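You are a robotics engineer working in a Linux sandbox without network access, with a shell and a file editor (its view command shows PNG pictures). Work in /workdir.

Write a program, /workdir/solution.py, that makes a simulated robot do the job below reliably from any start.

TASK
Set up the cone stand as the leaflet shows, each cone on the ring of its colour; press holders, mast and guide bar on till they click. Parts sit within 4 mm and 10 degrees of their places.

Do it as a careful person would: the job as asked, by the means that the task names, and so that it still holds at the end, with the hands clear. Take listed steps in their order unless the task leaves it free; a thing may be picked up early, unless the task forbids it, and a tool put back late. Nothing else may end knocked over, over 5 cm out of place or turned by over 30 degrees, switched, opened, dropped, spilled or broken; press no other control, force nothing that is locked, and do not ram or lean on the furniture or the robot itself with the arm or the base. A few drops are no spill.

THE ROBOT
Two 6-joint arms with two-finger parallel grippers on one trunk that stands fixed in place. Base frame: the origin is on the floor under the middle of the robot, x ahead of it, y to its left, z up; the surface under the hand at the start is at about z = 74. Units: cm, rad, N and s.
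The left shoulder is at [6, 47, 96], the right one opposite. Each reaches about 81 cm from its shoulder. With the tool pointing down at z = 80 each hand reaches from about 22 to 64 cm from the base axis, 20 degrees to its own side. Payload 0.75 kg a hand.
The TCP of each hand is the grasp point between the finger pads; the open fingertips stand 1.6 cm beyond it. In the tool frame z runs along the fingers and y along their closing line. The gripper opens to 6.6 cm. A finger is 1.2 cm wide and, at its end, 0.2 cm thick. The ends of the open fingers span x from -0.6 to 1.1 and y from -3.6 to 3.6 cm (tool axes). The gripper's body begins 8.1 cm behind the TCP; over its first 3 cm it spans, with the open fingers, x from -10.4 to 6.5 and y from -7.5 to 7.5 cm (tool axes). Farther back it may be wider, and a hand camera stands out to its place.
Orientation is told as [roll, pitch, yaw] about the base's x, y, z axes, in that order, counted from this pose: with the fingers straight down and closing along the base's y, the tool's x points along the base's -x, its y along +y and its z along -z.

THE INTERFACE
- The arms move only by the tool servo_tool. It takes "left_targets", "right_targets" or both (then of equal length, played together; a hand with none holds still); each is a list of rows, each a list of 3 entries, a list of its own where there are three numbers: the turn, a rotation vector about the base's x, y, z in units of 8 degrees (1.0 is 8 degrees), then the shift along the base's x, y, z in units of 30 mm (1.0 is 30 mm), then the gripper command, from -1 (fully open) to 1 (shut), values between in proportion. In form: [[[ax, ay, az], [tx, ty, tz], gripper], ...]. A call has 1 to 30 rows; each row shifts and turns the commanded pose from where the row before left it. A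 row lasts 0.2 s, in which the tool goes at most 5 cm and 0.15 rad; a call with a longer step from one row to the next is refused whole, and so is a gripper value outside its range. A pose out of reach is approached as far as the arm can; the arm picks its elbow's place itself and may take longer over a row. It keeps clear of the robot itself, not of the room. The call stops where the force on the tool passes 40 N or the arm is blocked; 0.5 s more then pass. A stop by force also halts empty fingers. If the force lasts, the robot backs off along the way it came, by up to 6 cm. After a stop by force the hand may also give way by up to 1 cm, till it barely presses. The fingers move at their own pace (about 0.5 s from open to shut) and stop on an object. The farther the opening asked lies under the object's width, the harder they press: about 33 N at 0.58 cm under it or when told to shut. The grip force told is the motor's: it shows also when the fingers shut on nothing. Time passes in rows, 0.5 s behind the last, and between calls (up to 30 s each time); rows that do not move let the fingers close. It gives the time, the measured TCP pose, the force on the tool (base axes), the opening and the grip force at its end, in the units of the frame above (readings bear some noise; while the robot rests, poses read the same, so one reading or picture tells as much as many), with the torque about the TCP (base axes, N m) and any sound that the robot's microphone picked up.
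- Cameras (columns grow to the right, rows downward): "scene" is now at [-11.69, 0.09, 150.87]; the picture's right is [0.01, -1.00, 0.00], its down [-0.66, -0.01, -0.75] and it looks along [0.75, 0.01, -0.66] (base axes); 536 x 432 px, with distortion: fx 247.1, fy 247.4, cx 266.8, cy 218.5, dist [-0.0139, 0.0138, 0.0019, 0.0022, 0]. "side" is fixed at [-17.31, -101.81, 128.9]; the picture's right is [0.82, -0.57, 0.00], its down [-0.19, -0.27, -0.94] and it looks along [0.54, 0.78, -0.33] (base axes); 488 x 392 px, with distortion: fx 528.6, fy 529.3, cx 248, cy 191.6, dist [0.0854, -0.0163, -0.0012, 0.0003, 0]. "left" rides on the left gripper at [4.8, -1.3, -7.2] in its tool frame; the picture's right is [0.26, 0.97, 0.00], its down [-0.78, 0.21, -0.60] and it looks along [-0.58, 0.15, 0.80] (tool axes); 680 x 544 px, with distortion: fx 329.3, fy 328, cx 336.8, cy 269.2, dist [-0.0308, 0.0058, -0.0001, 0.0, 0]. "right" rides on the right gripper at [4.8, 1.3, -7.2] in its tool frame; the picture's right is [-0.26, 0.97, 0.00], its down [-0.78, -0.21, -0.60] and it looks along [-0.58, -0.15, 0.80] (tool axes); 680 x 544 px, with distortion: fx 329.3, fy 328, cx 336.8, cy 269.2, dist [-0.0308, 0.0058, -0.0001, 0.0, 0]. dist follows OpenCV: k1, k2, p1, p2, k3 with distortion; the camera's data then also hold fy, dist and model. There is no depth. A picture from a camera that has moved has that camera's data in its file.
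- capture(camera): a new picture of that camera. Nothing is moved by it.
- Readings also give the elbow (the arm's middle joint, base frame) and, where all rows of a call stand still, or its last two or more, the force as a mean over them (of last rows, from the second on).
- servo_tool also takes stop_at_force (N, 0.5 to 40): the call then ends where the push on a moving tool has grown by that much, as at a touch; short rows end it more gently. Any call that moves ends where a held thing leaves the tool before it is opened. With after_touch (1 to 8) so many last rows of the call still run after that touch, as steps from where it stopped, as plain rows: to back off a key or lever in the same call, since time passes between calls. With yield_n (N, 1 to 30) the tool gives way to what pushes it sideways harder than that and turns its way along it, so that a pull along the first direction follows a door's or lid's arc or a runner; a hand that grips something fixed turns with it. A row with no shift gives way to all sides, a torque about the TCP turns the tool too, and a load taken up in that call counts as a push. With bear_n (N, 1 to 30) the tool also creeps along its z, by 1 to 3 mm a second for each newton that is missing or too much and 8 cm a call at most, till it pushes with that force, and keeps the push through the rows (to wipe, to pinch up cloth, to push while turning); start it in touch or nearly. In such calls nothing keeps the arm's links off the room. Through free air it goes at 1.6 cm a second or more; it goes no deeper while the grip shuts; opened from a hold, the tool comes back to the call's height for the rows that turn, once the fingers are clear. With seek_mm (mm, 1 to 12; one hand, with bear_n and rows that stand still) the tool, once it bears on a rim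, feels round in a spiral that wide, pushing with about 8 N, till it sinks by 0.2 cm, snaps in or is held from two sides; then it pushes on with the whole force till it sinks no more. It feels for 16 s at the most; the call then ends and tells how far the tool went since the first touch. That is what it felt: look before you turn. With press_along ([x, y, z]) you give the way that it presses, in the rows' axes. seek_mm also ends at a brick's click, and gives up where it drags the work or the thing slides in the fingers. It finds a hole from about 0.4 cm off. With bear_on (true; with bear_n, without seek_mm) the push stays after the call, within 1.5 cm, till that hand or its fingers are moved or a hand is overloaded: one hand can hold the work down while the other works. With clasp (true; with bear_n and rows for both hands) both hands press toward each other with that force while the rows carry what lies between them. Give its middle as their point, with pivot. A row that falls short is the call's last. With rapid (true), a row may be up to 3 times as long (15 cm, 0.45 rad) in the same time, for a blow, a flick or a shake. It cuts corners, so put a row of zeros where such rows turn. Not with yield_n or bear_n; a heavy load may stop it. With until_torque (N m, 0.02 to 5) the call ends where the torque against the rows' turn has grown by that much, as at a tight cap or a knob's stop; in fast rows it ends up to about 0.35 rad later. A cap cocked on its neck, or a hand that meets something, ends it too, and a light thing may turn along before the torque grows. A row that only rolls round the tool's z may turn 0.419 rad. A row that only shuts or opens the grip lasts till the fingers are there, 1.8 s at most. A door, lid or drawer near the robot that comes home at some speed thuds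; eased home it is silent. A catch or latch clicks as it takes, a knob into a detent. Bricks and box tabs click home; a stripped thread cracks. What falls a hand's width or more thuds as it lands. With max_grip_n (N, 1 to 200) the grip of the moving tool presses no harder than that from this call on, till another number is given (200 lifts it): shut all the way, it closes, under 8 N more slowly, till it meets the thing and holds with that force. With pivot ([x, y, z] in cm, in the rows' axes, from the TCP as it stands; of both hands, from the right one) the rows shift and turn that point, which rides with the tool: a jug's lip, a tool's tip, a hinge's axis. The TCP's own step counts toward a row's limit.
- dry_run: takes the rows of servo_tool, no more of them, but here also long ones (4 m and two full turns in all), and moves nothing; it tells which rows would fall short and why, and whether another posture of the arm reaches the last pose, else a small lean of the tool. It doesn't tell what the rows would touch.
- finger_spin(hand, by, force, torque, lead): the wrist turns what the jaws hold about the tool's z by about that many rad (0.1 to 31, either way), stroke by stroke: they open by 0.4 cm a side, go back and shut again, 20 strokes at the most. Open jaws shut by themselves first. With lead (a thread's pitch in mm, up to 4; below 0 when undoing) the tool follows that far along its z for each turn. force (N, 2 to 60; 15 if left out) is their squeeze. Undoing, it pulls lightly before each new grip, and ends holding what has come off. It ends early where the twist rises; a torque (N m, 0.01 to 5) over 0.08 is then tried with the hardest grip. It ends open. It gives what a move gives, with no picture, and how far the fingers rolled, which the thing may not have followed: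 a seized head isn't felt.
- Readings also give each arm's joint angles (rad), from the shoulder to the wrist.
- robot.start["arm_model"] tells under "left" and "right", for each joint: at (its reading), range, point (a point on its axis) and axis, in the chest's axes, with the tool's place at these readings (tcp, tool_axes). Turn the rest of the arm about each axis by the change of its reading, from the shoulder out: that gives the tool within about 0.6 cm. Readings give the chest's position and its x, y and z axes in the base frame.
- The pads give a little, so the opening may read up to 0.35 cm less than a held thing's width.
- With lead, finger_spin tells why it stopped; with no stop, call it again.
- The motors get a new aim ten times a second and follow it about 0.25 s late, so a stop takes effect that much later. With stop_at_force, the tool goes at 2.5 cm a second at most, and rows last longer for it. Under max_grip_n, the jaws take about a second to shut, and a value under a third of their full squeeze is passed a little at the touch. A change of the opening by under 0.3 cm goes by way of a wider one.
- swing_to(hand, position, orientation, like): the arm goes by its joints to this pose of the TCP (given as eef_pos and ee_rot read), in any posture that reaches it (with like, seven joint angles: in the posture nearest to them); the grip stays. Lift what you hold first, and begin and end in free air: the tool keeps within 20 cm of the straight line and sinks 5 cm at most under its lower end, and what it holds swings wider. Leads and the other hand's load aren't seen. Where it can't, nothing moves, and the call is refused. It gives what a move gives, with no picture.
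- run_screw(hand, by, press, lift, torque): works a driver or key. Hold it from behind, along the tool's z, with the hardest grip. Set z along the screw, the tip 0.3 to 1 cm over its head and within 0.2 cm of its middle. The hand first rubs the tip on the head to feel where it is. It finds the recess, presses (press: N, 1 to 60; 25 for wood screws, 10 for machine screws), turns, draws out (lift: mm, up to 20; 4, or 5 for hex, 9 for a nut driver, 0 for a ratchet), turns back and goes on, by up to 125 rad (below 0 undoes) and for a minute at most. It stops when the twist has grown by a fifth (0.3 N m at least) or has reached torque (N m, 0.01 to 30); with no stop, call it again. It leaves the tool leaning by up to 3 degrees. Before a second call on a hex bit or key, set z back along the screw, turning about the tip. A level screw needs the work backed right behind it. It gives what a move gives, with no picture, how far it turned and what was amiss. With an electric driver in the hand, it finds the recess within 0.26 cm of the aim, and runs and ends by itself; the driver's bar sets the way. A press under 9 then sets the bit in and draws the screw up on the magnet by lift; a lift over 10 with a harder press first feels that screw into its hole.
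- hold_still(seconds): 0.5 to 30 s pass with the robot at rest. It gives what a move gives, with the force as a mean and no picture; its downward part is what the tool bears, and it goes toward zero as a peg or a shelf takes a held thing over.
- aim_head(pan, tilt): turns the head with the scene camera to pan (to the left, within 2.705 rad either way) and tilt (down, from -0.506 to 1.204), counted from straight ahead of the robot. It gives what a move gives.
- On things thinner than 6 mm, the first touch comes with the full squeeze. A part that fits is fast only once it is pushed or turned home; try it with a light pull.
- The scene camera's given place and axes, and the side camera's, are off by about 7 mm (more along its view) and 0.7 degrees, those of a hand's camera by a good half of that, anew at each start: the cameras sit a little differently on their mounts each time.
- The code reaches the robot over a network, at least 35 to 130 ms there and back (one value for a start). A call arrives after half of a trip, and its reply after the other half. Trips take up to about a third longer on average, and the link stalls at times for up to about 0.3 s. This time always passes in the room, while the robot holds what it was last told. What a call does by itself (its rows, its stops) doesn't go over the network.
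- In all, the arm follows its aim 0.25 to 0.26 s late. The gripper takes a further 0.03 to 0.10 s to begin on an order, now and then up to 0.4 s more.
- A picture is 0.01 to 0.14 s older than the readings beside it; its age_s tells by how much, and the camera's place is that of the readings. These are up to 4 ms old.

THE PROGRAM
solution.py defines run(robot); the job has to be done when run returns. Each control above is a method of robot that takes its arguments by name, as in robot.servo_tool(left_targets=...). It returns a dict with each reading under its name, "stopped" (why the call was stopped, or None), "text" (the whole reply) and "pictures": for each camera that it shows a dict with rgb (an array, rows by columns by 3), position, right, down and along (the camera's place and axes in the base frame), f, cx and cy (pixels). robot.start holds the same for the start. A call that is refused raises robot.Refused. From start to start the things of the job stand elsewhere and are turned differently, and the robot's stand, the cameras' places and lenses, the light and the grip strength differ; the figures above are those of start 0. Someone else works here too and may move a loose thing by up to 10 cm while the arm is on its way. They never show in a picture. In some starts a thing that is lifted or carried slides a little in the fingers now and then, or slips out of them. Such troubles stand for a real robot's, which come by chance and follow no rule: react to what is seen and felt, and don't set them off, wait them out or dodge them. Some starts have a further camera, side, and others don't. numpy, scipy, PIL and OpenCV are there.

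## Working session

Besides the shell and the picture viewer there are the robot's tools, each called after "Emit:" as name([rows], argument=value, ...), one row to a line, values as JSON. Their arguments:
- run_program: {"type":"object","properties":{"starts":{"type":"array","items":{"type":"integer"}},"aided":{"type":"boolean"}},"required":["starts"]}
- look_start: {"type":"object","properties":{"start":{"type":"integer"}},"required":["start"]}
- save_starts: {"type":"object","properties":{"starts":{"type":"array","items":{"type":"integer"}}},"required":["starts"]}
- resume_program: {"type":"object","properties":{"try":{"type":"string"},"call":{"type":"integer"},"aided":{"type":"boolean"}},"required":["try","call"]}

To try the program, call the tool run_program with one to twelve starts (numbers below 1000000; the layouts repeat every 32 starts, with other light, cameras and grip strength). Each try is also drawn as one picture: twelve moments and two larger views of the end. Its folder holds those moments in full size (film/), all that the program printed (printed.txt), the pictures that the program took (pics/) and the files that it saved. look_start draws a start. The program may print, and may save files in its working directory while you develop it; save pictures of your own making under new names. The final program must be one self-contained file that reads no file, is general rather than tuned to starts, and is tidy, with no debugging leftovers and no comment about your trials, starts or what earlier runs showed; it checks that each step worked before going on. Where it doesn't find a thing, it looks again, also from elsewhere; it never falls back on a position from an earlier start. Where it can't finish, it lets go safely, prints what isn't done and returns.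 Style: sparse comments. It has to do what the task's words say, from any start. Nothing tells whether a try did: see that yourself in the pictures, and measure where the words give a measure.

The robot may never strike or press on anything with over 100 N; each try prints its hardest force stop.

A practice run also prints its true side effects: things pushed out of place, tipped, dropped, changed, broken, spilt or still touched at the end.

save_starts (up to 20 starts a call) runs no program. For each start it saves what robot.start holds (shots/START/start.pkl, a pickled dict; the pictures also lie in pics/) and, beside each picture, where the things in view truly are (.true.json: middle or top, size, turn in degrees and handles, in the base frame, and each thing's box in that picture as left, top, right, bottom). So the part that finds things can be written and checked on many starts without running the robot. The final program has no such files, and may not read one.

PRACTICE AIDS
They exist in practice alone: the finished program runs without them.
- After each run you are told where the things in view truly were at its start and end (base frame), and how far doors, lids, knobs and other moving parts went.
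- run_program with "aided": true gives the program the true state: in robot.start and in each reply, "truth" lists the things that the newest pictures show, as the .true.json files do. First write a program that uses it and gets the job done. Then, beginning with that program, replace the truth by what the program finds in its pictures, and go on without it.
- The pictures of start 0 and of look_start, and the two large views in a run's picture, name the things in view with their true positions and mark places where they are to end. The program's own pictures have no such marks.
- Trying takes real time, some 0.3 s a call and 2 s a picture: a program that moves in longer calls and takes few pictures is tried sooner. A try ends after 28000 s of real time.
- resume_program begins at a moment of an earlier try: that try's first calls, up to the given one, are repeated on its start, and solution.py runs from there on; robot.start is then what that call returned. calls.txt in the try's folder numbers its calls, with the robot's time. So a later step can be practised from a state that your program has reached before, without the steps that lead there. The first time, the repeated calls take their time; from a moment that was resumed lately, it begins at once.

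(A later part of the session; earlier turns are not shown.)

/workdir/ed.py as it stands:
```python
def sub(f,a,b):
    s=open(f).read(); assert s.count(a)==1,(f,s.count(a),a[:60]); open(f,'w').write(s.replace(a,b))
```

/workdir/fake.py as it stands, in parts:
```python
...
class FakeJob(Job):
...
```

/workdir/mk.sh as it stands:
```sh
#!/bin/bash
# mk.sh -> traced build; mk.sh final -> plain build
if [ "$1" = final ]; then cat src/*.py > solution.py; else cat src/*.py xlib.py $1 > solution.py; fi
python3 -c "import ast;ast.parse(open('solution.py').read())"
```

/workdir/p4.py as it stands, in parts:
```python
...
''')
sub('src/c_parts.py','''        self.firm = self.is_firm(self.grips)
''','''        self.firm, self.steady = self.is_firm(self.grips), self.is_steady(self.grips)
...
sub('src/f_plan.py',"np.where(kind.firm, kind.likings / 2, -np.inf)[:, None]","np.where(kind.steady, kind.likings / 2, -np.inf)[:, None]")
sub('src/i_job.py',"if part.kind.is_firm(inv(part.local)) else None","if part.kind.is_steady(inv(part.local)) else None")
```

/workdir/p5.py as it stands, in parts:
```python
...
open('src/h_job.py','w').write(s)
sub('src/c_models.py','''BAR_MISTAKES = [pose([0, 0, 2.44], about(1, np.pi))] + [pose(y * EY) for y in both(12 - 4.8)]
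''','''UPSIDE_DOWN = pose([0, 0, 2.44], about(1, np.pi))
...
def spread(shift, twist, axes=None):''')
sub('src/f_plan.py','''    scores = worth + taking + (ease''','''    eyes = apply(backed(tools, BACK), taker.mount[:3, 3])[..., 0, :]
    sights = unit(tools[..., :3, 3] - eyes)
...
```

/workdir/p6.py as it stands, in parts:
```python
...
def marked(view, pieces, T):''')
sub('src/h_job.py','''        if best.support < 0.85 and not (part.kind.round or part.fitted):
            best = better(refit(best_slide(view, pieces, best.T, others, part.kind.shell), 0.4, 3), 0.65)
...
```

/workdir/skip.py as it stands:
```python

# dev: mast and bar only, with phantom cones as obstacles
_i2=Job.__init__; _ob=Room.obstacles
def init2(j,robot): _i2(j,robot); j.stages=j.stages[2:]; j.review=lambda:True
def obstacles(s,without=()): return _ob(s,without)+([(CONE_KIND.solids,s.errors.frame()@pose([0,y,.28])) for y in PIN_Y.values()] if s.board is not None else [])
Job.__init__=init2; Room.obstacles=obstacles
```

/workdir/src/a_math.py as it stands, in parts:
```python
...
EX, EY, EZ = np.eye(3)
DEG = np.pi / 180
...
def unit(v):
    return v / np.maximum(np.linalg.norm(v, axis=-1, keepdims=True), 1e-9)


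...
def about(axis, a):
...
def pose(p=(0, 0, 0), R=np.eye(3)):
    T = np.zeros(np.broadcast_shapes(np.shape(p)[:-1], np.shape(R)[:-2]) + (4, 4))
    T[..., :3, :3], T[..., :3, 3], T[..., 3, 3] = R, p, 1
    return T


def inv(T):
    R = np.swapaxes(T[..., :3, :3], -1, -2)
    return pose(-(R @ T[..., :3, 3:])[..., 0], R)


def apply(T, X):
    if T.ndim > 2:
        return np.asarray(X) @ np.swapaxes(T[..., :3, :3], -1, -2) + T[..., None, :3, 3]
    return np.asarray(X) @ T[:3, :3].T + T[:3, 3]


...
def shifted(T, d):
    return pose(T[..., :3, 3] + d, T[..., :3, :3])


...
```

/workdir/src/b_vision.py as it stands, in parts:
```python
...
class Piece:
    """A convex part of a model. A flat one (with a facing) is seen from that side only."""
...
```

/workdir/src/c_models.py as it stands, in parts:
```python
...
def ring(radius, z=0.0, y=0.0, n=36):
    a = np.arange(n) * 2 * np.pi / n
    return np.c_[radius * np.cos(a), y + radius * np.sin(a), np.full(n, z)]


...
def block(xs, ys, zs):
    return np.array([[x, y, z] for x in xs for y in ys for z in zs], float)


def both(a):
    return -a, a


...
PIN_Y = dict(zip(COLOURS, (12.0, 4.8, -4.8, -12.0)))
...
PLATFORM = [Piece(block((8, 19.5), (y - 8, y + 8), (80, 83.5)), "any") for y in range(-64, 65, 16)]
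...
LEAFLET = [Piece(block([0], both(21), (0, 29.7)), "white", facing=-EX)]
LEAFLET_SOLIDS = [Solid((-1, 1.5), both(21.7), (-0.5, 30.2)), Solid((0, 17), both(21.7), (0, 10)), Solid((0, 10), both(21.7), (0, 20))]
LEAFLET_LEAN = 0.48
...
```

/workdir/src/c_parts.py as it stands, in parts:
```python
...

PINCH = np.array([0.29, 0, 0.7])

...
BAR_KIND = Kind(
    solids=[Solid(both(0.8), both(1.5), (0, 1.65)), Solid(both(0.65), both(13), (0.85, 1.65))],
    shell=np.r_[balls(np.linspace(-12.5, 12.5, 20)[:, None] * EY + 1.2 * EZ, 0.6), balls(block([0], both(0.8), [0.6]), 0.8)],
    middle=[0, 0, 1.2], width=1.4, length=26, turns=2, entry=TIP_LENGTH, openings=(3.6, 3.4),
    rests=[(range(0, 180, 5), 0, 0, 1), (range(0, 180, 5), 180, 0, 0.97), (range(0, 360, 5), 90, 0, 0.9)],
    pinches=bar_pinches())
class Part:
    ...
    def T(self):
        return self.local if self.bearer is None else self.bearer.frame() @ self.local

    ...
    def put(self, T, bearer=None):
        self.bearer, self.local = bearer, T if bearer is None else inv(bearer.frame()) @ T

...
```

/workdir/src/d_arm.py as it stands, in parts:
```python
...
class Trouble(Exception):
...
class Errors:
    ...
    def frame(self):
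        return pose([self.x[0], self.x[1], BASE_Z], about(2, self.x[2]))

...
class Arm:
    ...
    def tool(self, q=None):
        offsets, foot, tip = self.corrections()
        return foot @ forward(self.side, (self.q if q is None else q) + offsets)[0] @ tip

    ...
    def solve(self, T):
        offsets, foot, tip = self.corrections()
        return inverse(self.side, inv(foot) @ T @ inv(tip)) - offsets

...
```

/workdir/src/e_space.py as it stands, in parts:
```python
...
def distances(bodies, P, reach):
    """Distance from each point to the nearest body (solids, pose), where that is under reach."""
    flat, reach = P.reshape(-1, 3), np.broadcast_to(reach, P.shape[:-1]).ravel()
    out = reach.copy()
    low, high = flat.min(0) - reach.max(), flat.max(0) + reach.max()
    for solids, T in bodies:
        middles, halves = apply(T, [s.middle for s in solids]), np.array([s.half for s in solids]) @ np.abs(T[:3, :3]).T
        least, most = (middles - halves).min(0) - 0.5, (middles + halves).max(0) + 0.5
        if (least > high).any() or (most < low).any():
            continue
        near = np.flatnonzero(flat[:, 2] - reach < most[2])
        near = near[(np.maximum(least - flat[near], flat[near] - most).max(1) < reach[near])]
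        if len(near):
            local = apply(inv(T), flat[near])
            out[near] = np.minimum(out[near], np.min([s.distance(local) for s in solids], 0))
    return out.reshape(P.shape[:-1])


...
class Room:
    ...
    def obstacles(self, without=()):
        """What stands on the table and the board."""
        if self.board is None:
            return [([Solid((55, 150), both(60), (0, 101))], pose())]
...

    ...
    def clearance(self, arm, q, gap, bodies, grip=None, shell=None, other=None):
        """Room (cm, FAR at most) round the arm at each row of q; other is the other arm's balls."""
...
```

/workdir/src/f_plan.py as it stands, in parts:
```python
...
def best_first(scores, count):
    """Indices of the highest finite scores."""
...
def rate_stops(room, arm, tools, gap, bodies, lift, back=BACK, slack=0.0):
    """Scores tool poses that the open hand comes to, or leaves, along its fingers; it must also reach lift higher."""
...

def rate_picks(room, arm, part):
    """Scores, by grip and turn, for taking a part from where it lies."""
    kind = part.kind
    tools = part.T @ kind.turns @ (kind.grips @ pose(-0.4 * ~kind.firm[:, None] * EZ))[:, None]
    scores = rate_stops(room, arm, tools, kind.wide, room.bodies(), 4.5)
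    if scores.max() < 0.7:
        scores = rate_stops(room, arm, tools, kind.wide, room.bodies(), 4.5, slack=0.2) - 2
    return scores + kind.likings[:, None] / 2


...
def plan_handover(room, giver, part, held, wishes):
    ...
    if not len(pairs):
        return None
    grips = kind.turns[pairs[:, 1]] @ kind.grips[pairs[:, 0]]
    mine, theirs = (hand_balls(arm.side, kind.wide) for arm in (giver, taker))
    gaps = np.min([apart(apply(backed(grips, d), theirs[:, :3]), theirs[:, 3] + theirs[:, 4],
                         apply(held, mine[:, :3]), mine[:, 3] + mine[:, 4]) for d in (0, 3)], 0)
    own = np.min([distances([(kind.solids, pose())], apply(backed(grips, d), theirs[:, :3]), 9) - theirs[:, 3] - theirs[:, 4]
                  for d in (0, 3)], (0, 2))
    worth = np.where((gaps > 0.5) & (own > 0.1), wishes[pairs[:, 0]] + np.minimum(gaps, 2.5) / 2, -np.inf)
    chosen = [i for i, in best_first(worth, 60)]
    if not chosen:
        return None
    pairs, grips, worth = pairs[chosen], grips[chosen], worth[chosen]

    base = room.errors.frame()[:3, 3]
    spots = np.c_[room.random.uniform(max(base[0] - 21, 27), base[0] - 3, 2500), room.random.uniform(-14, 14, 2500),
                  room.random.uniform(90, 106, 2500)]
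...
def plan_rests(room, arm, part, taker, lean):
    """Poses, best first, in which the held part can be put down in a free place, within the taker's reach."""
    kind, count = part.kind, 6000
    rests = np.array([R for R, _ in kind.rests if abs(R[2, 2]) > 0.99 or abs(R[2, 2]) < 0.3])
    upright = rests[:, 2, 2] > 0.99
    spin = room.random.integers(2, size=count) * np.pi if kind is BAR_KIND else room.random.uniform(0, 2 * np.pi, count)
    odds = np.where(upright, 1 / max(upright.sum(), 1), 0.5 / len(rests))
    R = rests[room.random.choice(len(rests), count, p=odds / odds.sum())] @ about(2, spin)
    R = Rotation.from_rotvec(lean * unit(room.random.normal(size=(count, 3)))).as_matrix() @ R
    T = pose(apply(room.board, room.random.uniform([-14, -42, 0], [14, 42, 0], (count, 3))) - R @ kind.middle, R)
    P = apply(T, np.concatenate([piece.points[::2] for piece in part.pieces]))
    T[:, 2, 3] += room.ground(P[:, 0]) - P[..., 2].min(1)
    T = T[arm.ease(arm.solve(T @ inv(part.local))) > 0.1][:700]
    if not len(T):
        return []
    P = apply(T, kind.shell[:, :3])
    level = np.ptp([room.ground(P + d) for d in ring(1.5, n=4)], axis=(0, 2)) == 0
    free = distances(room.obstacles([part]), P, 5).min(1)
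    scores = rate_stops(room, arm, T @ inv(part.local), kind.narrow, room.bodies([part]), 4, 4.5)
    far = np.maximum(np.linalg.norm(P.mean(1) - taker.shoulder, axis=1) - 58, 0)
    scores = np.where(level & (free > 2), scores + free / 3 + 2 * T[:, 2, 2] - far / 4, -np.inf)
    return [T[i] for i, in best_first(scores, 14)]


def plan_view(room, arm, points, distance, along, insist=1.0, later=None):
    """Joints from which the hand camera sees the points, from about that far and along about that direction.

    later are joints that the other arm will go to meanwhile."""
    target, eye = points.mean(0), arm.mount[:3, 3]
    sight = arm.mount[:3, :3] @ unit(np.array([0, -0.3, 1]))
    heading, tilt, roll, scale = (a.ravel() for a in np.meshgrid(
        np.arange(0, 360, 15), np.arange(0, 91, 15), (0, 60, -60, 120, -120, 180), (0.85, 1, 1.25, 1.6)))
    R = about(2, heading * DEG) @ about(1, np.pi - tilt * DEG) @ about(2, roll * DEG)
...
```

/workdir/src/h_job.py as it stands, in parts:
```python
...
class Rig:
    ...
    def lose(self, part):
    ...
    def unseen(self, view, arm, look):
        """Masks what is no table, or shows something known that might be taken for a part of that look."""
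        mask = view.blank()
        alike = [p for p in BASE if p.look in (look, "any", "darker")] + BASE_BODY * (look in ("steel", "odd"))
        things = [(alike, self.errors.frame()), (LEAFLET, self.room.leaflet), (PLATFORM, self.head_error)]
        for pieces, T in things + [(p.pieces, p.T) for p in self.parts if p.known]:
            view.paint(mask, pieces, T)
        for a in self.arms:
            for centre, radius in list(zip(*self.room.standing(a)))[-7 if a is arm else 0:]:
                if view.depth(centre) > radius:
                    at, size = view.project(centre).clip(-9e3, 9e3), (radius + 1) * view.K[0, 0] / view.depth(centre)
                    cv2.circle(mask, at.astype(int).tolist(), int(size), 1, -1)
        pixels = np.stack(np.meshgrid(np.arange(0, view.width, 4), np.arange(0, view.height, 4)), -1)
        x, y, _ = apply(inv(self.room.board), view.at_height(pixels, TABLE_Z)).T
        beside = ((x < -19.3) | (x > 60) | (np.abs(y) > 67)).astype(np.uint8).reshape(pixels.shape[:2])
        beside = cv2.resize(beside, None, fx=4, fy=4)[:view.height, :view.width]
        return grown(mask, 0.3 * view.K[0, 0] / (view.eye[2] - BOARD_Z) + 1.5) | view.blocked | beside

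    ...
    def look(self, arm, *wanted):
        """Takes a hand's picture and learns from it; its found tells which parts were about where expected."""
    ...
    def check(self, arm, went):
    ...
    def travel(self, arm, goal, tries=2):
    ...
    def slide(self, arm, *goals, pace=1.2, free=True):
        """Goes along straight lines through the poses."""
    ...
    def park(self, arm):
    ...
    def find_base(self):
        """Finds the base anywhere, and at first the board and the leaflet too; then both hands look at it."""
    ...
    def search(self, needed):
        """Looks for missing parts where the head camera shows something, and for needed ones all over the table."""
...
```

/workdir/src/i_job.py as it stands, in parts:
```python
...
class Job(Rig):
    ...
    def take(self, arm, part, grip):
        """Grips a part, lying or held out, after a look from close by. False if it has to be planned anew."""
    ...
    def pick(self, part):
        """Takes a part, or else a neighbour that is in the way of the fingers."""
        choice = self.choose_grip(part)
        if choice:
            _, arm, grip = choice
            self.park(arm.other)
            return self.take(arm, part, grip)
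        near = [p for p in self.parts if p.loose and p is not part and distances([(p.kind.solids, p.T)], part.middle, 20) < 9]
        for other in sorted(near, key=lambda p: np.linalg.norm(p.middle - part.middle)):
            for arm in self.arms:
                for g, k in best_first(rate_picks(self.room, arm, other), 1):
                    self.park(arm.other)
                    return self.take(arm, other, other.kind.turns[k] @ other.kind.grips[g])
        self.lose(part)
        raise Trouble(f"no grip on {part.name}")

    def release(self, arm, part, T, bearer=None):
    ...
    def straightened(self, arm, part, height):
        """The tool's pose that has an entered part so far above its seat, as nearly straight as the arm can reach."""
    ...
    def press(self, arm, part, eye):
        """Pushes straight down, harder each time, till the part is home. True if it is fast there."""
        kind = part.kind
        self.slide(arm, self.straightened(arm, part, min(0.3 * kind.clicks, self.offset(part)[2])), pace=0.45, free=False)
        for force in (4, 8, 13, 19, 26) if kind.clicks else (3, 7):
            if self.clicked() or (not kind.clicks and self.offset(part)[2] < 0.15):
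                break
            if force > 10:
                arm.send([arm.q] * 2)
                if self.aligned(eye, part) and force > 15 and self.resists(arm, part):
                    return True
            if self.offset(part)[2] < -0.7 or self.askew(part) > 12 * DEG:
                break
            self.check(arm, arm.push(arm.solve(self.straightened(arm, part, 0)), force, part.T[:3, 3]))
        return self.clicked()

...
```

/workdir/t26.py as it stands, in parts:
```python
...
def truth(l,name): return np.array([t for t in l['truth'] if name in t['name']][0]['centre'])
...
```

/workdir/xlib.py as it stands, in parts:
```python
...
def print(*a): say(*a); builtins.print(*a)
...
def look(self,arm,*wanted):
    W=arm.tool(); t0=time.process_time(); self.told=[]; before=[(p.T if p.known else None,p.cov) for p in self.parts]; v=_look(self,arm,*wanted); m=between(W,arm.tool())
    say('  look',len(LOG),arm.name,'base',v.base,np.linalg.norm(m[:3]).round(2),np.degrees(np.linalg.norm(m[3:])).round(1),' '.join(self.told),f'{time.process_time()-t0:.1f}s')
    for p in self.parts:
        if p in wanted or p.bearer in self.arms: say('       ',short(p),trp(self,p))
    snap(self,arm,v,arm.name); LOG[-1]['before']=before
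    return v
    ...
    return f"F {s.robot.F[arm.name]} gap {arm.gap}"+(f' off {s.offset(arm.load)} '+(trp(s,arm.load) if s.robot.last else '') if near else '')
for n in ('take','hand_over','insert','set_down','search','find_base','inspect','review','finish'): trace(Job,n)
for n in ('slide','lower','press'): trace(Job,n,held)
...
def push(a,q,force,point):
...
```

```bash
cd /workdir && cat > e1.py <<'E'
from ed import sub
sub('src/f_plan.py','''def rate_picks(room, arm, part):
    """Scores, by grip and turn, for taking a part from where it lies."""
    kind = part.kind
    tools = part.T @ kind.turns @ (kind.grips @ pose(-0.4 * ~kind.firm[:, None] * EZ))[:, None]
    scores = rate_stops(room, arm, tools, kind.wide, room.bodies(), 4.5)
    if scores.max() < 0.7:
        scores = rate_stops(room, arm, tools, kind.wide, room.bodies(), 4.5, slack=0.2) - 2
''','''def rate_picks(room, arm, part, without=()):
    """Scores, by grip and turn, for taking a part from where it lies."""
    kind, bodies = part.kind, room.bodies(without)
    tools = part.T @ kind.turns @ (kind.grips @ pose(-0.4 * ~kind.firm[:, None] * EZ))[:, None]
    scores = rate_stops(room, arm, tools, kind.wide, bodies, 4.5)
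    if scores.max() < 0.7:
        scores = rate_stops(room, arm, tools, kind.wide, bodies, 4.5, slack=0.2) - 2
''')
sub('src/f_plan.py','''def plan_view(room''','''def shove_targets(room, arms, part):
    """For each way along and across a part, the best free shift to where it can be gripped: (score, way, length)."""
    axis, moved = part.T[:3, 1 if part.kind is BAR_KIND else 2], copy.copy(part)
    shell, ghost = apply(part.T, part.kind.shell[:, :3]), copy.copy(room)
    ghost.parts = [moved if p is part else p for p in room.parts]
    for way in about(2, np.arctan2(axis[1], axis[0]) + np.arange(4) * np.pi / 2)[:, :, 0]:
        options = []
        for length in (2, 3, 5, 8, 12, 16):
            gaps = distances(room.obstacles([part]), shell + np.arange(0, length + 0.1, 0.5)[:, None, None] * way, 1).min(1)
            if gaps.min() < min(gaps[0], 0.8) - 0.2:
                break
            moved.put(shifted(part.T, length * way))
            options.append((max(rate_picks(ghost, arm, moved).max() for arm in arms) - length / 3, length))
        if options and np.isfinite(max(options)[0]):
            yield max(options)[0], way, max(options)[1]


def plan_shove(room, arms, part):
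    """How shut fingertips push a part out of a tight place: (arm, the tool's first pose, shift), or None."""
    leans = Rotation.from_rotvec(np.concatenate([ring(lean * DEG, n=12) for lean in (10, 20, 30, 40)])).as_matrix()
    bodies, options = room.bodies([part]), []
    for worth, way, length in shove_targets(room, arms, part):
        R = np.concatenate([leans @ np.stack([np.cross(EZ, closing), closing, -EZ], 1) for closing in (way, -way)])
        for height, standoff in block((-0.25, 0.15 * part.kind.width), (0.05, 0.25, 0.45), [0])[:, :2]:
            line = part.middle + height * EZ - np.arange(0, 15, 0.05)[:, None] * way
            tip = line[distances([(part.kind.solids, part.T)], line, 1) < standoff][-1]
            tools = pose(tip - R @ FINGERTIP, R)
            for arm in arms:
                stops = arm.solve(np.array([shifted(tools, d) for d in [5 * EZ, *np.linspace(0, length, 4)[:, None] * way]]))
                ease, clear = arm.ease(stops).min(0), np.min([room.clearance(arm, q, 0, bodies) for q in stops], 0)
                scores = np.where((ease > 0) & (clear > -0.1), 0.3 * ease + 2 * np.minimum(clear, 0.3) - R[:, 2, 2], -np.inf)
                options += [(scores[i] + worth + standoff - height, arm, tools[i], length * way) for i, in best_first(scores, 1)]
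    return max(options, key=lambda option: option[0])[1:] if options else None


def plan_view(room''')
sub('src/c_parts.py','PINCH = np.array([0.29, 0, 0.7])','PINCH, FINGERTIP = np.array([[0.29, 0, 0.7], [0.29, 0, 1.6]])')
sub('src/i_job.py','''        for other in sorted(near, key=lambda p: np.linalg.norm(p.middle - part.middle)):
            for arm in self.arms:
                for g, k in best_first(rate_picks(self.room, arm, other), 1):
                    self.park(arm.other)
                    return self.take(arm, other, other.kind.turns[k] @ other.kind.grips[g])
        self.lose(part)
        raise Trouble(f"no grip on {part.name}")
''','''        if any(np.isfinite(rate_picks(self.room, arm, part, near)).any() for arm in self.arms):
            for other in sorted(near, key=lambda p: np.linalg.norm(p.middle - part.middle)):
                for arm in self.arms:
                    for g, k in best_first(rate_picks(self.room, arm, other), 1):
                        self.park(arm.other)
                        return self.take(arm, other, other.kind.turns[k] @ other.kind.grips[g])
        try:
            self.shove(part)
        finally:
            self.lose(part)
        raise Trouble(f"no grip on {part.name}")

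    def shove(self, part):
        """Pushes a part toward a place where the fingers can get round it."""
        plan = plan_shove(self.room, self.arms, part)
        if plan is None:
            return
        arm, start, shift = plan
        planned = part.middle
        self.park(arm.other)
        arm.opening = 0
        self.travel(arm, arm.solve(shifted(start, 5 * EZ)))
        if self.look(arm, part).found.get(part):
            start = shifted(start, part.middle - planned)
            self.slide(arm, shifted(start, 1.5 * EZ))
            self.slide(arm, start, shifted(start, shift), pace=0.5, free=False)
            self.slide(arm, shifted(arm.tool(), 5 * EZ - unit(shift)), free=False)
''')
sub('src/i_job.py','''            self.check(arm, arm.push(arm.solve(self.straightened(arm, part, 0)), force, part.T[:3, 3]))''',
'''            self.check(arm, arm.push(arm.solve(self.straightened(arm, part, 0)), force, part.T[:3, 3]) or not arm.stopped)''')
sub('src/c_models.py','''LEAFLET_SOLIDS = [''','''LEAFLET_BODY = [Piece(np.r_[block([0], both(21.5), (0, 29.7)), block([17], both(21.5), [9])], "any")]
LEAFLET_SOLIDS = [''')
sub('src/h_job.py','(LEAFLET, self.room.leaflet), (PLATFORM','(LEAFLET_BODY, self.room.leaflet), (PLATFORM')
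E
python3 e1.py; cat dev.py | head -20
cat > sh2.py <<'E'
from fake import *
for n in (0,15,1):
    j=FakeJob(n,0); j.find_base(); j.room.unsure=False; B=j.errors.frame()
    for c,y in zip(j.cones,PIN_Y.values()): c.put(B@c.seat)
    j.bar.put(j.truth[3][9]); m=j.mast
    print(n,B[:2,3])
    for dx in (-5.4,-5.8,-6.3,-14.6):
        R=about(0,np.pi/2); T=pose(B[:3,3]+[dx,0,-1.55]-R@[0,0,12.6],R); m.put(T); t0=time.process_time()
        p=plan_shove(j.room,j.arms,m)
        print('  ',dx,p and (p[0].name,apply(p[1],FINGERTIP)-m.middle,p[1][:3,2],p[2], j.room.clearance(p[0],p[0].solve(p[1])[None],0,j.room.bodies([m])).round(2)),f'{time.process_time()-t0:.1f}')
E
python3 sh2.py 2>&1 | tail -30 | cut -c1-200
```

```text
import pickle, json, glob, sys, time
from mont import mont
for f in sorted(glob.glob('/workdir/src/*.py')): exec(compile(open(f).read(),f,'exec'))
np.set_printoptions(precision=2,suppress=True,linewidth=170)
def things(s):
    T={}
    for c in ['scene','left','right','side']:
        for t in json.load(open(f'/workdir/shots/{s}/pics/000_{c}.true.json'))['things']: T[(t['name'],tuple(t['centre']))]=t
    return list(T.values())
def start(s): return pickle.load(open(f'/workdir/shots/{s}/start.pkl','rb'))
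def rdT(rd,h): return pose(rd[h+'_eef_pos'],Rotation.from_euler('xyz',rd[h+'_ee_rot']).as_matrix()@np.diag([-1.,1,-1]))
def show(view,models,z=1,box=None,gain=.7,others=(),flip=True):
    im=(255*(view.rgb[...,::-1].clip(0,255)/255.)**gain).astype(np.uint8)
    if box is not None and len(box)==3:
        c=view.project(np.array(box[0],float)); w,h=box[1:]; x0=int(np.clip(c[0]-w/2,0,view.width-w)); y0=int(np.clip(c[1]-h/2,0,view.height-h)); box=(x0,y0,x0+w,y0+h)
    x0,y0,x1,y1=box or (0,0,view.width,view.height)
    im=cv2.resize(im[y0:y1,x0:x1],None,fx=z,fy=z,interpolation=cv2.INTER_CUBIC)
    for pieces,T in models:
        X,N,K=outline(view,pieces,T,others)
        if not len(X): continue
0 [58.   0.5]
   -5.4 ('left', array([ 0.  , 13.55, -0.25]), array([ 0.43, -0.25, -0.87]), array([  0., -12.,   0.]), array([0.21])) 3.6
   -5.8 ('left', array([ 0.  , 13.55, -0.25]), array([ 0.5 , -0.  , -0.87]), array([  0., -12.,   0.]), array([0.23])) 2.8
   -6.3 ('right', array([ 1.45, -0.  , -0.25]), array([ 0.56,  0.32, -0.77]), array([-2.,  0.,  0.]), array([-0.01])) 2.5
   -14.6 ('left', array([ 0.  , 13.55, -0.25]), array([-0.43, -0.25, -0.87]), array([ 0., -8.,  0.]), array([0.2])) 3.8
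15 [53.   0.5]
   -5.4 ('left', array([ 0.  , 13.55, -0.25]), array([ 0.5 , -0.  , -0.87]), array([  0., -12.,   0.]), array([0.23])) 4.0
   -5.8 ('left', array([ 0.  , 13.55, -0.25]), array([ 0.5 , -0.  , -0.87]), array([  0., -12.,   0.]), array([0.23])) 3.0
   -6.3 ('left', array([ 1.45, -0.  , -0.25]), array([ 0.64, -0.  , -0.77]), array([-2.,  0.,  0.]), array([0.04])) 3.1
   -14.6 ('right', array([  0.  , -13.55,  -0.25]), array([ 0.  ,  0.17, -0.98]), array([0., 2., 0.]), array([0.35])) 4.0
1 [43.  -9.5]
   -5.4 ('right', array([ 0.  , 13.55, -0.25]), array([ 0.5 , -0.  , -0.87]), array([  0., -12.,   0.]), array([0.23])) 6.1
   -5.8 ('right', array([ 0.  , 13.55, -0.25]), array([ 0.5 , -0.  , -0.87]), array([  0., -12.,   0.]), array([0.23])) 3.7
   -6.3 ('right', array([ 1.45,  0.  , -0.25]), array([ 0.5 , -0.  , -0.87]), array([-2.,  0.,  0.]), array([-0.01])) 3.8
   -14.6 ('right', array([ 1.45,  0.  , -0.25]), array([-0.34,  0.  , -0.94]), array([-2.,  0.,  0.]), array([-0.08])) 5.7
```

```bash
cd /workdir && grep -n "distances(" src/*.py | cut -c1-190; cat > e1.py <<'E'
from ed import sub
sub('src/e_space.py','out = reach.copy()','out = reach.astype(float)')
sub('src/f_plan.py','(own > 0.1)','(own > 0.45)')
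sub('src/f_plan.py','(free > 2)','(free > 2.8)')
E
python3 e1.py; python3 sh2.py 2>&1 | tail -30 | cut -c1-200
```

```text
src/e_space.py:12:def distances(bodies, P, reach):
src/e_space.py:70:        room = (distances(bodies, P, radii + FAR) - radii).min(1)
src/f_plan.py:77:    own = np.min([distances([(kind.solids, pose())], apply(backed(grips, d), theirs[:, :3]), 9) - theirs[:, 3] - theirs[:, 4]
src/f_plan.py:131:    free = distances(room.obstacles([part]), P, 5).min(1)
src/f_plan.py:146:            gaps = distances(room.obstacles([part]), shell + np.arange(0, length + 0.1, 0.5)[:, None, None] * way, 1).min(1)
src/f_plan.py:163:            tip = line[distances([(part.kind.solids, part.T)], line, 1) < standoff][-1]
src/f_plan.py:202:    seen &= distances(room.bodies(), rays, 0.5).min(-1) > 0.05
src/i_job.py:141:        near = [p for p in self.parts if p.loose and p is not part and distances([(p.kind.solids, p.T)], part.middle, 20) < 9]
0 [58.   0.5]
   -5.4 ('right', array([ 0.45, -0.  , -0.25]), array([ 0.56,  0.32, -0.77]), array([-3.,  0.,  0.]), array([0.09])) 3.5
   -5.8 ('left', array([ 0.7 , -0.  , -0.25]), array([ 0.5 , -0.  , -0.87]), array([-2.,  0.,  0.]), array([0.24])) 3.4
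   -6.3 ('left', array([ 0.9 , -0.  , -0.25]), array([ 0.5 , -0.  , -0.87]), array([-2.,  0.,  0.]), array([0.28])) 3.3
   -14.6 ('left', array([ 0.  , 13.  , -0.25]), array([-0.43, -0.25, -0.87]), array([ 0., -8.,  0.]), array([0.2])) 3.1
15 [53.   0.5]
   -5.4 ('left', array([ 0.45, -0.  , -0.25]), array([ 0.64, -0.  , -0.77]), array([-2.,  0.,  0.]), array([0.14])) 2.8
   -5.8 ('left', array([ 0.7 , -0.  , -0.25]), array([ 0.5 , -0.  , -0.87]), array([-2.,  0.,  0.]), array([0.24])) 2.5
   -6.3 ('left', array([ 0.9 , -0.  , -0.25]), array([ 0.5 , -0.  , -0.87]), array([-2.,  0.,  0.]), array([0.28])) 3.0
   -14.6 ('right', array([  0.  , -13.05,  -0.25]), array([ 0.  ,  0.17, -0.98]), array([0., 2., 0.]), array([0.35])) 1.7
1 [43.  -9.5]
   -5.4 ('right', array([ 0.45,  0.  , -0.25]), array([ 0.5 , -0.  , -0.87]), array([-2.,  0.,  0.]), array([0.09])) 3.8
   -5.8 ('right', array([ 0.7 ,  0.  , -0.25]), array([ 0.5 , -0.  , -0.87]), array([-2.,  0.,  0.]), array([0.24])) 3.9
   -6.3 ('right', array([ 0.9 ,  0.  , -0.25]), array([ 0.5 , -0.  , -0.87]), array([-2.,  0.,  0.]), array([0.28])) 3.6
   -14.6 ('right', array([-0.5 ,  0.  ,  0.18]), array([-0.34,  0.  , -0.94]), array([2., 0., 0.]), array([0.02])) 3.0
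```

```bash
cd /workdir && cat > e1.py <<'E'
from ed import sub
sub('src/f_plan.py','(0.05, 0.25, 0.45), [0])[:, :2]','(0.05, 0.25, 0.45, 0.9), [0])[:, :2]')
sub('src/f_plan.py','options += [(scores[i] + worth + standoff - height, arm, tools[i], length * way) for i, in best_first(scores, 1)]',
 'options += [(scores[i] + worth + standoff - height, arm, tools[i], shift) for i, in best_first(scores, 1)]')
sub('src/f_plan.py','tools = pose(tip - R @ FINGERTIP, R)','tools, shift = pose(tip - R @ FINGERTIP, R), (length + standoff) * way')
sub('src/f_plan.py','[5 * EZ, *np.linspace(0, length, 4)[:, None] * way]','[5 * EZ, *np.linspace(0, shift, 4)]')
E
python3 e1.py; python3 sh2.py 2>&1 | tail -15 | cut -c1-200
grep -q "'shove'" xlib.py || sed -i "s/for n in ('take','hand_over',/for n in ('shove','take','hand_over',/" xlib.py
cat skip.py > lay.py; cat >> lay.py <<'E'

# dev: first lay the mast against the base
_pick=Job.pick; LAID=[]; _st=shove_targets
def pick(j,part):
    global shove_targets
    if part is not j.mast or LAID: return _pick(j,part)
    if not _pick(j,part): return
    LAID.append(1); arm=part.bearer; j.look(arm); B=j.errors.frame(); d=apply(B,[-7.6,0,-1.3])-part.middle; d[1]=0
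    j.slide(arm,shifted(arm.tool(),d*[1,1,0])); j.slide(arm,shifted(arm.tool(),d*[0,0,1]),free=False); j.release(arm,part,part.T)
    j.lose(part); j.search([part]); dx=apply(inv(j.errors.frame()),part.middle)[0]
    shove_targets=lambda *a:[(0,EX,max(-5.5-dx,.3))]
    try: j.shove(part)
    finally: shove_targets=_st; j.lose(part)
    print('laid')
Job.pick=pick
E
./mk.sh lay.py
```

```text
0 [58.   0.5]
   -5.4 ('left', array([ 0.  , 13.45, -0.25]), array([ 0.43, -0.25, -0.87]), array([  0. , -12.9,   0. ]), array([0.21])) 3.0
   -5.8 ('left', array([ 0.7 , -0.  , -0.25]), array([ 0.5 , -0.  , -0.87]), array([-2.25,  0.  ,  0.  ]), array([0.24])) 2.8
   -6.3 ('right', array([ 1.35, -0.  , -0.25]), array([ 0.56,  0.32, -0.77]), array([-2.9,  0. ,  0. ]), array([0.09])) 2.6
   -14.6 ('left', array([ 0.  , 13.45, -0.25]), array([ 0.  ,  0.17, -0.98]), array([ 0. , -8.9,  0. ]), array([0.16])) 2.9
15 [53.   0.5]
   -5.4 ('left', array([ 0.45, -0.  , -0.25]), array([ 0.64, -0.  , -0.77]), array([-2.05,  0.  ,  0.  ]), array([0.14])) 5.3
   -5.8 ('left', array([ 0.7 , -0.  , -0.25]), array([ 0.5 , -0.  , -0.87]), array([-2.25,  0.  ,  0.  ]), array([0.24])) 4.5
   -6.3 ('left', array([ 1.35, -0.  , -0.25]), array([ 0.64, -0.  , -0.77]), array([-2.9,  0. ,  0. ]), array([0.14])) 3.1
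   -14.6 ('right', array([  0.  , -13.45,  -0.25]), array([ 0.  ,  0.17, -0.98]), array([0. , 2.9, 0. ]), array([0.35])) 2.1
1 [43.  -9.5]
   -5.4 ('right', array([ 0.45,  0.  , -0.25]), array([ 0.5 , -0.  , -0.87]), array([-2.05,  0.  ,  0.  ]), array([0.09])) 4.3
   -5.8 ('right', array([ 0.7 ,  0.  , -0.25]), array([ 0.5 , -0.  , -0.87]), array([-2.25,  0.  ,  0.  ]), array([0.24])) 4.2
   -6.3 ('right', array([ 1.35,  0.  , -0.25]), array([ 0.5 , -0.  , -0.87]), array([-2.9,  0. ,  0. ]), array([0.09])) 3.9
   -14.6 ('right', array([ 0.  , 13.45, -0.25]), array([-0.3 ,  0.17, -0.94]), array([ 0. , -8.9,  0. ]), array([0.27])) 3.4
```

Emit:
run_program(starts=[0,15,20,1], aided=true)

```text
start 0: the program ran to its end; ended at 636 s after 224 calls; force stops 0; side effects: none; picture: runs/029_start0/film.png
truly, at the start (base frame, cm): overlock cone middle [43.2, -35.3, 79.3], turned 91.0 degrees; overlock cone middle [52.7, 30.9, 80.6], turned -54.0 degrees; overlock cone middle [54.6, -34.8, 79.3], turned 179.0 degrees; overlock cone middle [40.7, 39.7, 76.3], turned -165.0 degrees; cone holder middle [64.0, 32.7, 77.0], turned -106.0 degrees; cone holder middle [41.8, 21.5, 77.4], turned 23.0 degrees; cone holder middle [42.5, -24.0, 77.4], turned -57.0 degrees; cone holder middle [65.0, -27.4, 77.4], turned -111.0 degrees; stand mast middle [47.5, 0.6, 76.6], turned -116.0 degrees; guide bar middle [41.7, 0.5, 76.3], turned -90.0 degrees; cone stand board middle [52.5, 0.5, 75.3], turned -90.0 degrees; stand base middle [58.0, 0.5, 78.3], turned -90.0 degrees
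truly, at the end (base frame, cm): overlock cone middle [43.2, -35.3, 79.3], turned 91.0 degrees; overlock cone middle [52.7, 30.9, 80.6], turned -54.0 degrees; overlock cone middle [54.6, -34.8, 79.3], turned 179.0 degrees; overlock cone middle [40.7, 39.7, 76.3], turned -165.0 degrees; cone holder middle [64.0, 32.7, 77.0], turned -106.0 degrees; cone holder middle [41.8, 21.5, 77.4], turned 23.0 degrees; cone holder middle [42.5, -24.0, 77.4], turned -57.0 degrees; cone holder middle [65.0, -27.4, 77.4], turned -111.0 degrees; stand mast middle [58.0, 0.5, 90.3], turned 91.0 degrees; guide bar middle [58.0, 0.5, 102.8], turned -90.0 degrees
laid
Trouble: no grip on the mast
Trouble: no grip on the mast
Trouble: the hand missed the mast
Trouble: the left arm can't reach
Trouble: the mast has turned in the hand
Not fitted: a holder, a holder, a holder, a holder, the yellow cone, the green cone, the red cone, the blue cone
sim 636 real 798 cpu 86 looks 62 fmax 10

start 15: the program ran to its end; ended at 384 s after 153 calls; force stops 0; side effects: none; picture: runs/029_start15/film.png
truly, at the start (base frame, cm): overlock cone middle [39.9, -19.0, 80.6], turned -118.0 degrees; overlock cone middle [49.0, 24.3, 80.6], turned 25.0 degrees; overlock cone middle [46.3, -34.1, 79.3], turned 0.0 degrees; overlock cone middle [57.2, 34.9, 79.3], turned -142.0 degrees; cone holder middle [37.3, 36.0, 76.1], turned -111.0 degrees; cone holder middle [35.9, 19.5, 77.4], turned 23.0 degrees; cone holder middle [30.2, -27.8, 76.8], turned -88.0 degrees; cone holder middle [55.8, -34.5, 76.1], turned -106.0 degrees; stand mast middle [42.5, 0.6, 76.6], turned -115.0 degrees; guide bar middle [31.4, -1.4, 74.9], turned -86.0 degrees; cone stand board middle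 [47.5, 0.5, 75.3], turned -90.0 degrees; stand base middle [53.0, 0.5, 78.3], turned -90.0 degrees
truly, at the end (base frame, cm): overlock cone middle [39.9, -19.0, 80.6], turned -118.0 degrees; overlock cone middle [49.0, 24.3, 80.6], turned 25.0 degrees; overlock cone middle [46.3, -34.1, 79.3], turned 0.0 degrees; overlock cone middle [57.2, 34.9, 79.3], turned -142.0 degrees; cone holder middle [37.3, 36.0, 76.1], turned -111.0 degrees; cone holder middle [35.9, 19.5, 77.4], turned 23.0 degrees; cone holder middle [30.2, -27.8, 76.8], turned -89.0 degrees; cone holder middle [55.8, -34.5, 76.1], turned -106.0 degrees; stand mast middle [53.0, 0.5, 90.3], turned 90.0 degrees; guide bar middle [53.0, 0.5, 102.8], turned 90.0 degrees
laid
Trouble: the mast has turned in the hand
Not fitted: a holder, a holder, a holder, a holder, the yellow cone, the green cone, the red cone, the blue cone
sim 384 real 516 cpu 47 looks 42 fmax 11

start 20: the program ran to its end; ended at 498 s after 182 calls; force stops 0; side effects: none; picture: runs/029_start20/film.png
truly, at the start (base frame, cm): overlock cone middle [28.8, -13.6, 80.6], turned 110.0 degrees; overlock cone middle [42.8, 27.3, 80.6], turned -15.0 degrees; overlock cone middle [49.7, -38.6, 76.4], turned -1.0 degrees; overlock cone middle [53.0, 22.0, 80.6], turned -90.0 degrees; cone holder middle [33.3, 33.5, 76.8], turned 74.0 degrees; cone holder middle [55.3, 30.8, 77.4], turned 26.0 degrees; cone holder middle [37.4, -36.1, 76.1], turned 108.0 degrees; cone holder middle [30.7, -22.6, 77.4], turned 76.0 degrees; stand mast middle [37.5, 0.6, 76.6], turned -114.0 degrees; guide bar middle [28.9, 10.8, 76.1], turned -70.0 degrees; cone stand board middle [42.5, 0.5, 75.3], turned -90.0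 degrees; stand base middle [48.0, 0.5, 78.3], turned -90.0 degrees; cone stand leaflet middle [72.5, 0.9, 87.3], turned -92.0 degrees
truly, at the end (base frame, cm): overlock cone middle [28.8, -13.6, 80.6], turned 110.0 degrees; overlock cone middle [42.8, 27.3, 80.6], turned -15.0 degrees; overlock cone middle [49.7, -38.6, 76.4], turned -1.0 degrees; overlock cone middle [53.0, 22.0, 80.6], turned -90.0 degrees; cone holder middle [33.3, 33.5, 76.8], turned 75.0 degrees; cone holder middle [55.3, 30.8, 77.4], turned 26.0 degrees; cone holder middle [37.4, -36.1, 76.1], turned 108.0 degrees; cone holder middle [30.7, -22.6, 77.4], turned 76.0 degrees; stand mast middle [48.0, 0.5, 90.3], turned -88.0 degrees; guide bar middle [48.0, 0.5, 102.8], turned 91.0 degrees
laid
Trouble: no grip on the mast
Trouble: the mast has turned in the hand
Not fitted: a holder, a holder, a holder, a holder, the yellow cone, the green cone, the red cone, the blue cone
sim 498 real 657 cpu 79 looks 54 fmax 9

start 1: the program ran to its end; ended at 698 s after 271 calls; force stops 0; side effects: none; picture: runs/029_start1/film.png
truly, at the start (base frame, cm): overlock cone middle [62.1, -34.6, 76.4], turned 31.0 degrees; overlock cone middle [46.6, 24.7, 79.3], turned 136.0 degrees; overlock cone middle [31.9, -34.9, 80.6], turned -96.0 degrees; overlock cone middle [37.7, 25.0, 79.3], turned -10.0 degrees; cone holder middle [40.7, 11.3, 77.4], turned 179.0 degrees; cone holder middle [28.1, 9.6, 77.4], turned -52.0 degrees; cone holder middle [35.4, -44.7, 76.1], turned -34.0 degrees; cone holder middle [46.7, -43.5, 76.1], turned -85.0 degrees; stand mast middle [32.5, -9.4, 76.6], turned -115.0 degrees; guide bar middle [26.7, -9.5, 76.3], turned -90.0 degrees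; cone stand board middle [37.5, -9.5, 75.3], turned -90.0 degrees; stand base middle [43.0, -9.5, 78.3], turned -90.0 degrees; cone stand leaflet middle [65.8, -2.5, 87.3], turned -91.0 degrees
truly, at the end (base frame, cm): overlock cone middle [62.1, -34.6, 76.4], turned 31.0 degrees; overlock cone middle [46.6, 24.7, 79.3], turned 136.0 degrees; overlock cone middle [31.9, -34.9, 80.6], turned -96.0 degrees; overlock cone middle [39.0, 31.3, 79.3], turned -19.0 degrees; cone holder middle [40.7, 11.3, 77.4], turned 179.0 degrees; cone holder middle [28.1, 9.6, 77.4], turned -52.0 degrees; cone holder middle [35.4, -44.7, 76.1], turned -34.0 degrees; cone holder middle [46.7, -43.5, 76.1], turned -85.0 degrees; stand mast middle [30.0, 34.6, 74.7], turned -128.0 degrees; guide bar middle [26.7, -9.5, 76.3], turned -90.0 degrees
laid
Trouble: no grip on the mast
Trouble: the mast wasn't seen over its seat
Trouble: the mast didn't click
Trouble: the mast didn't click
Trouble: the hand missed the mast
Trouble: the mast wasn't found
Not fitted: a holder, a holder, a holder, a holder, the yellow cone, the green cone, the red cone, the blue cone, the mast, the guide bar
sim 698 real 1022 cpu 169 looks 90 fmax 17
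```

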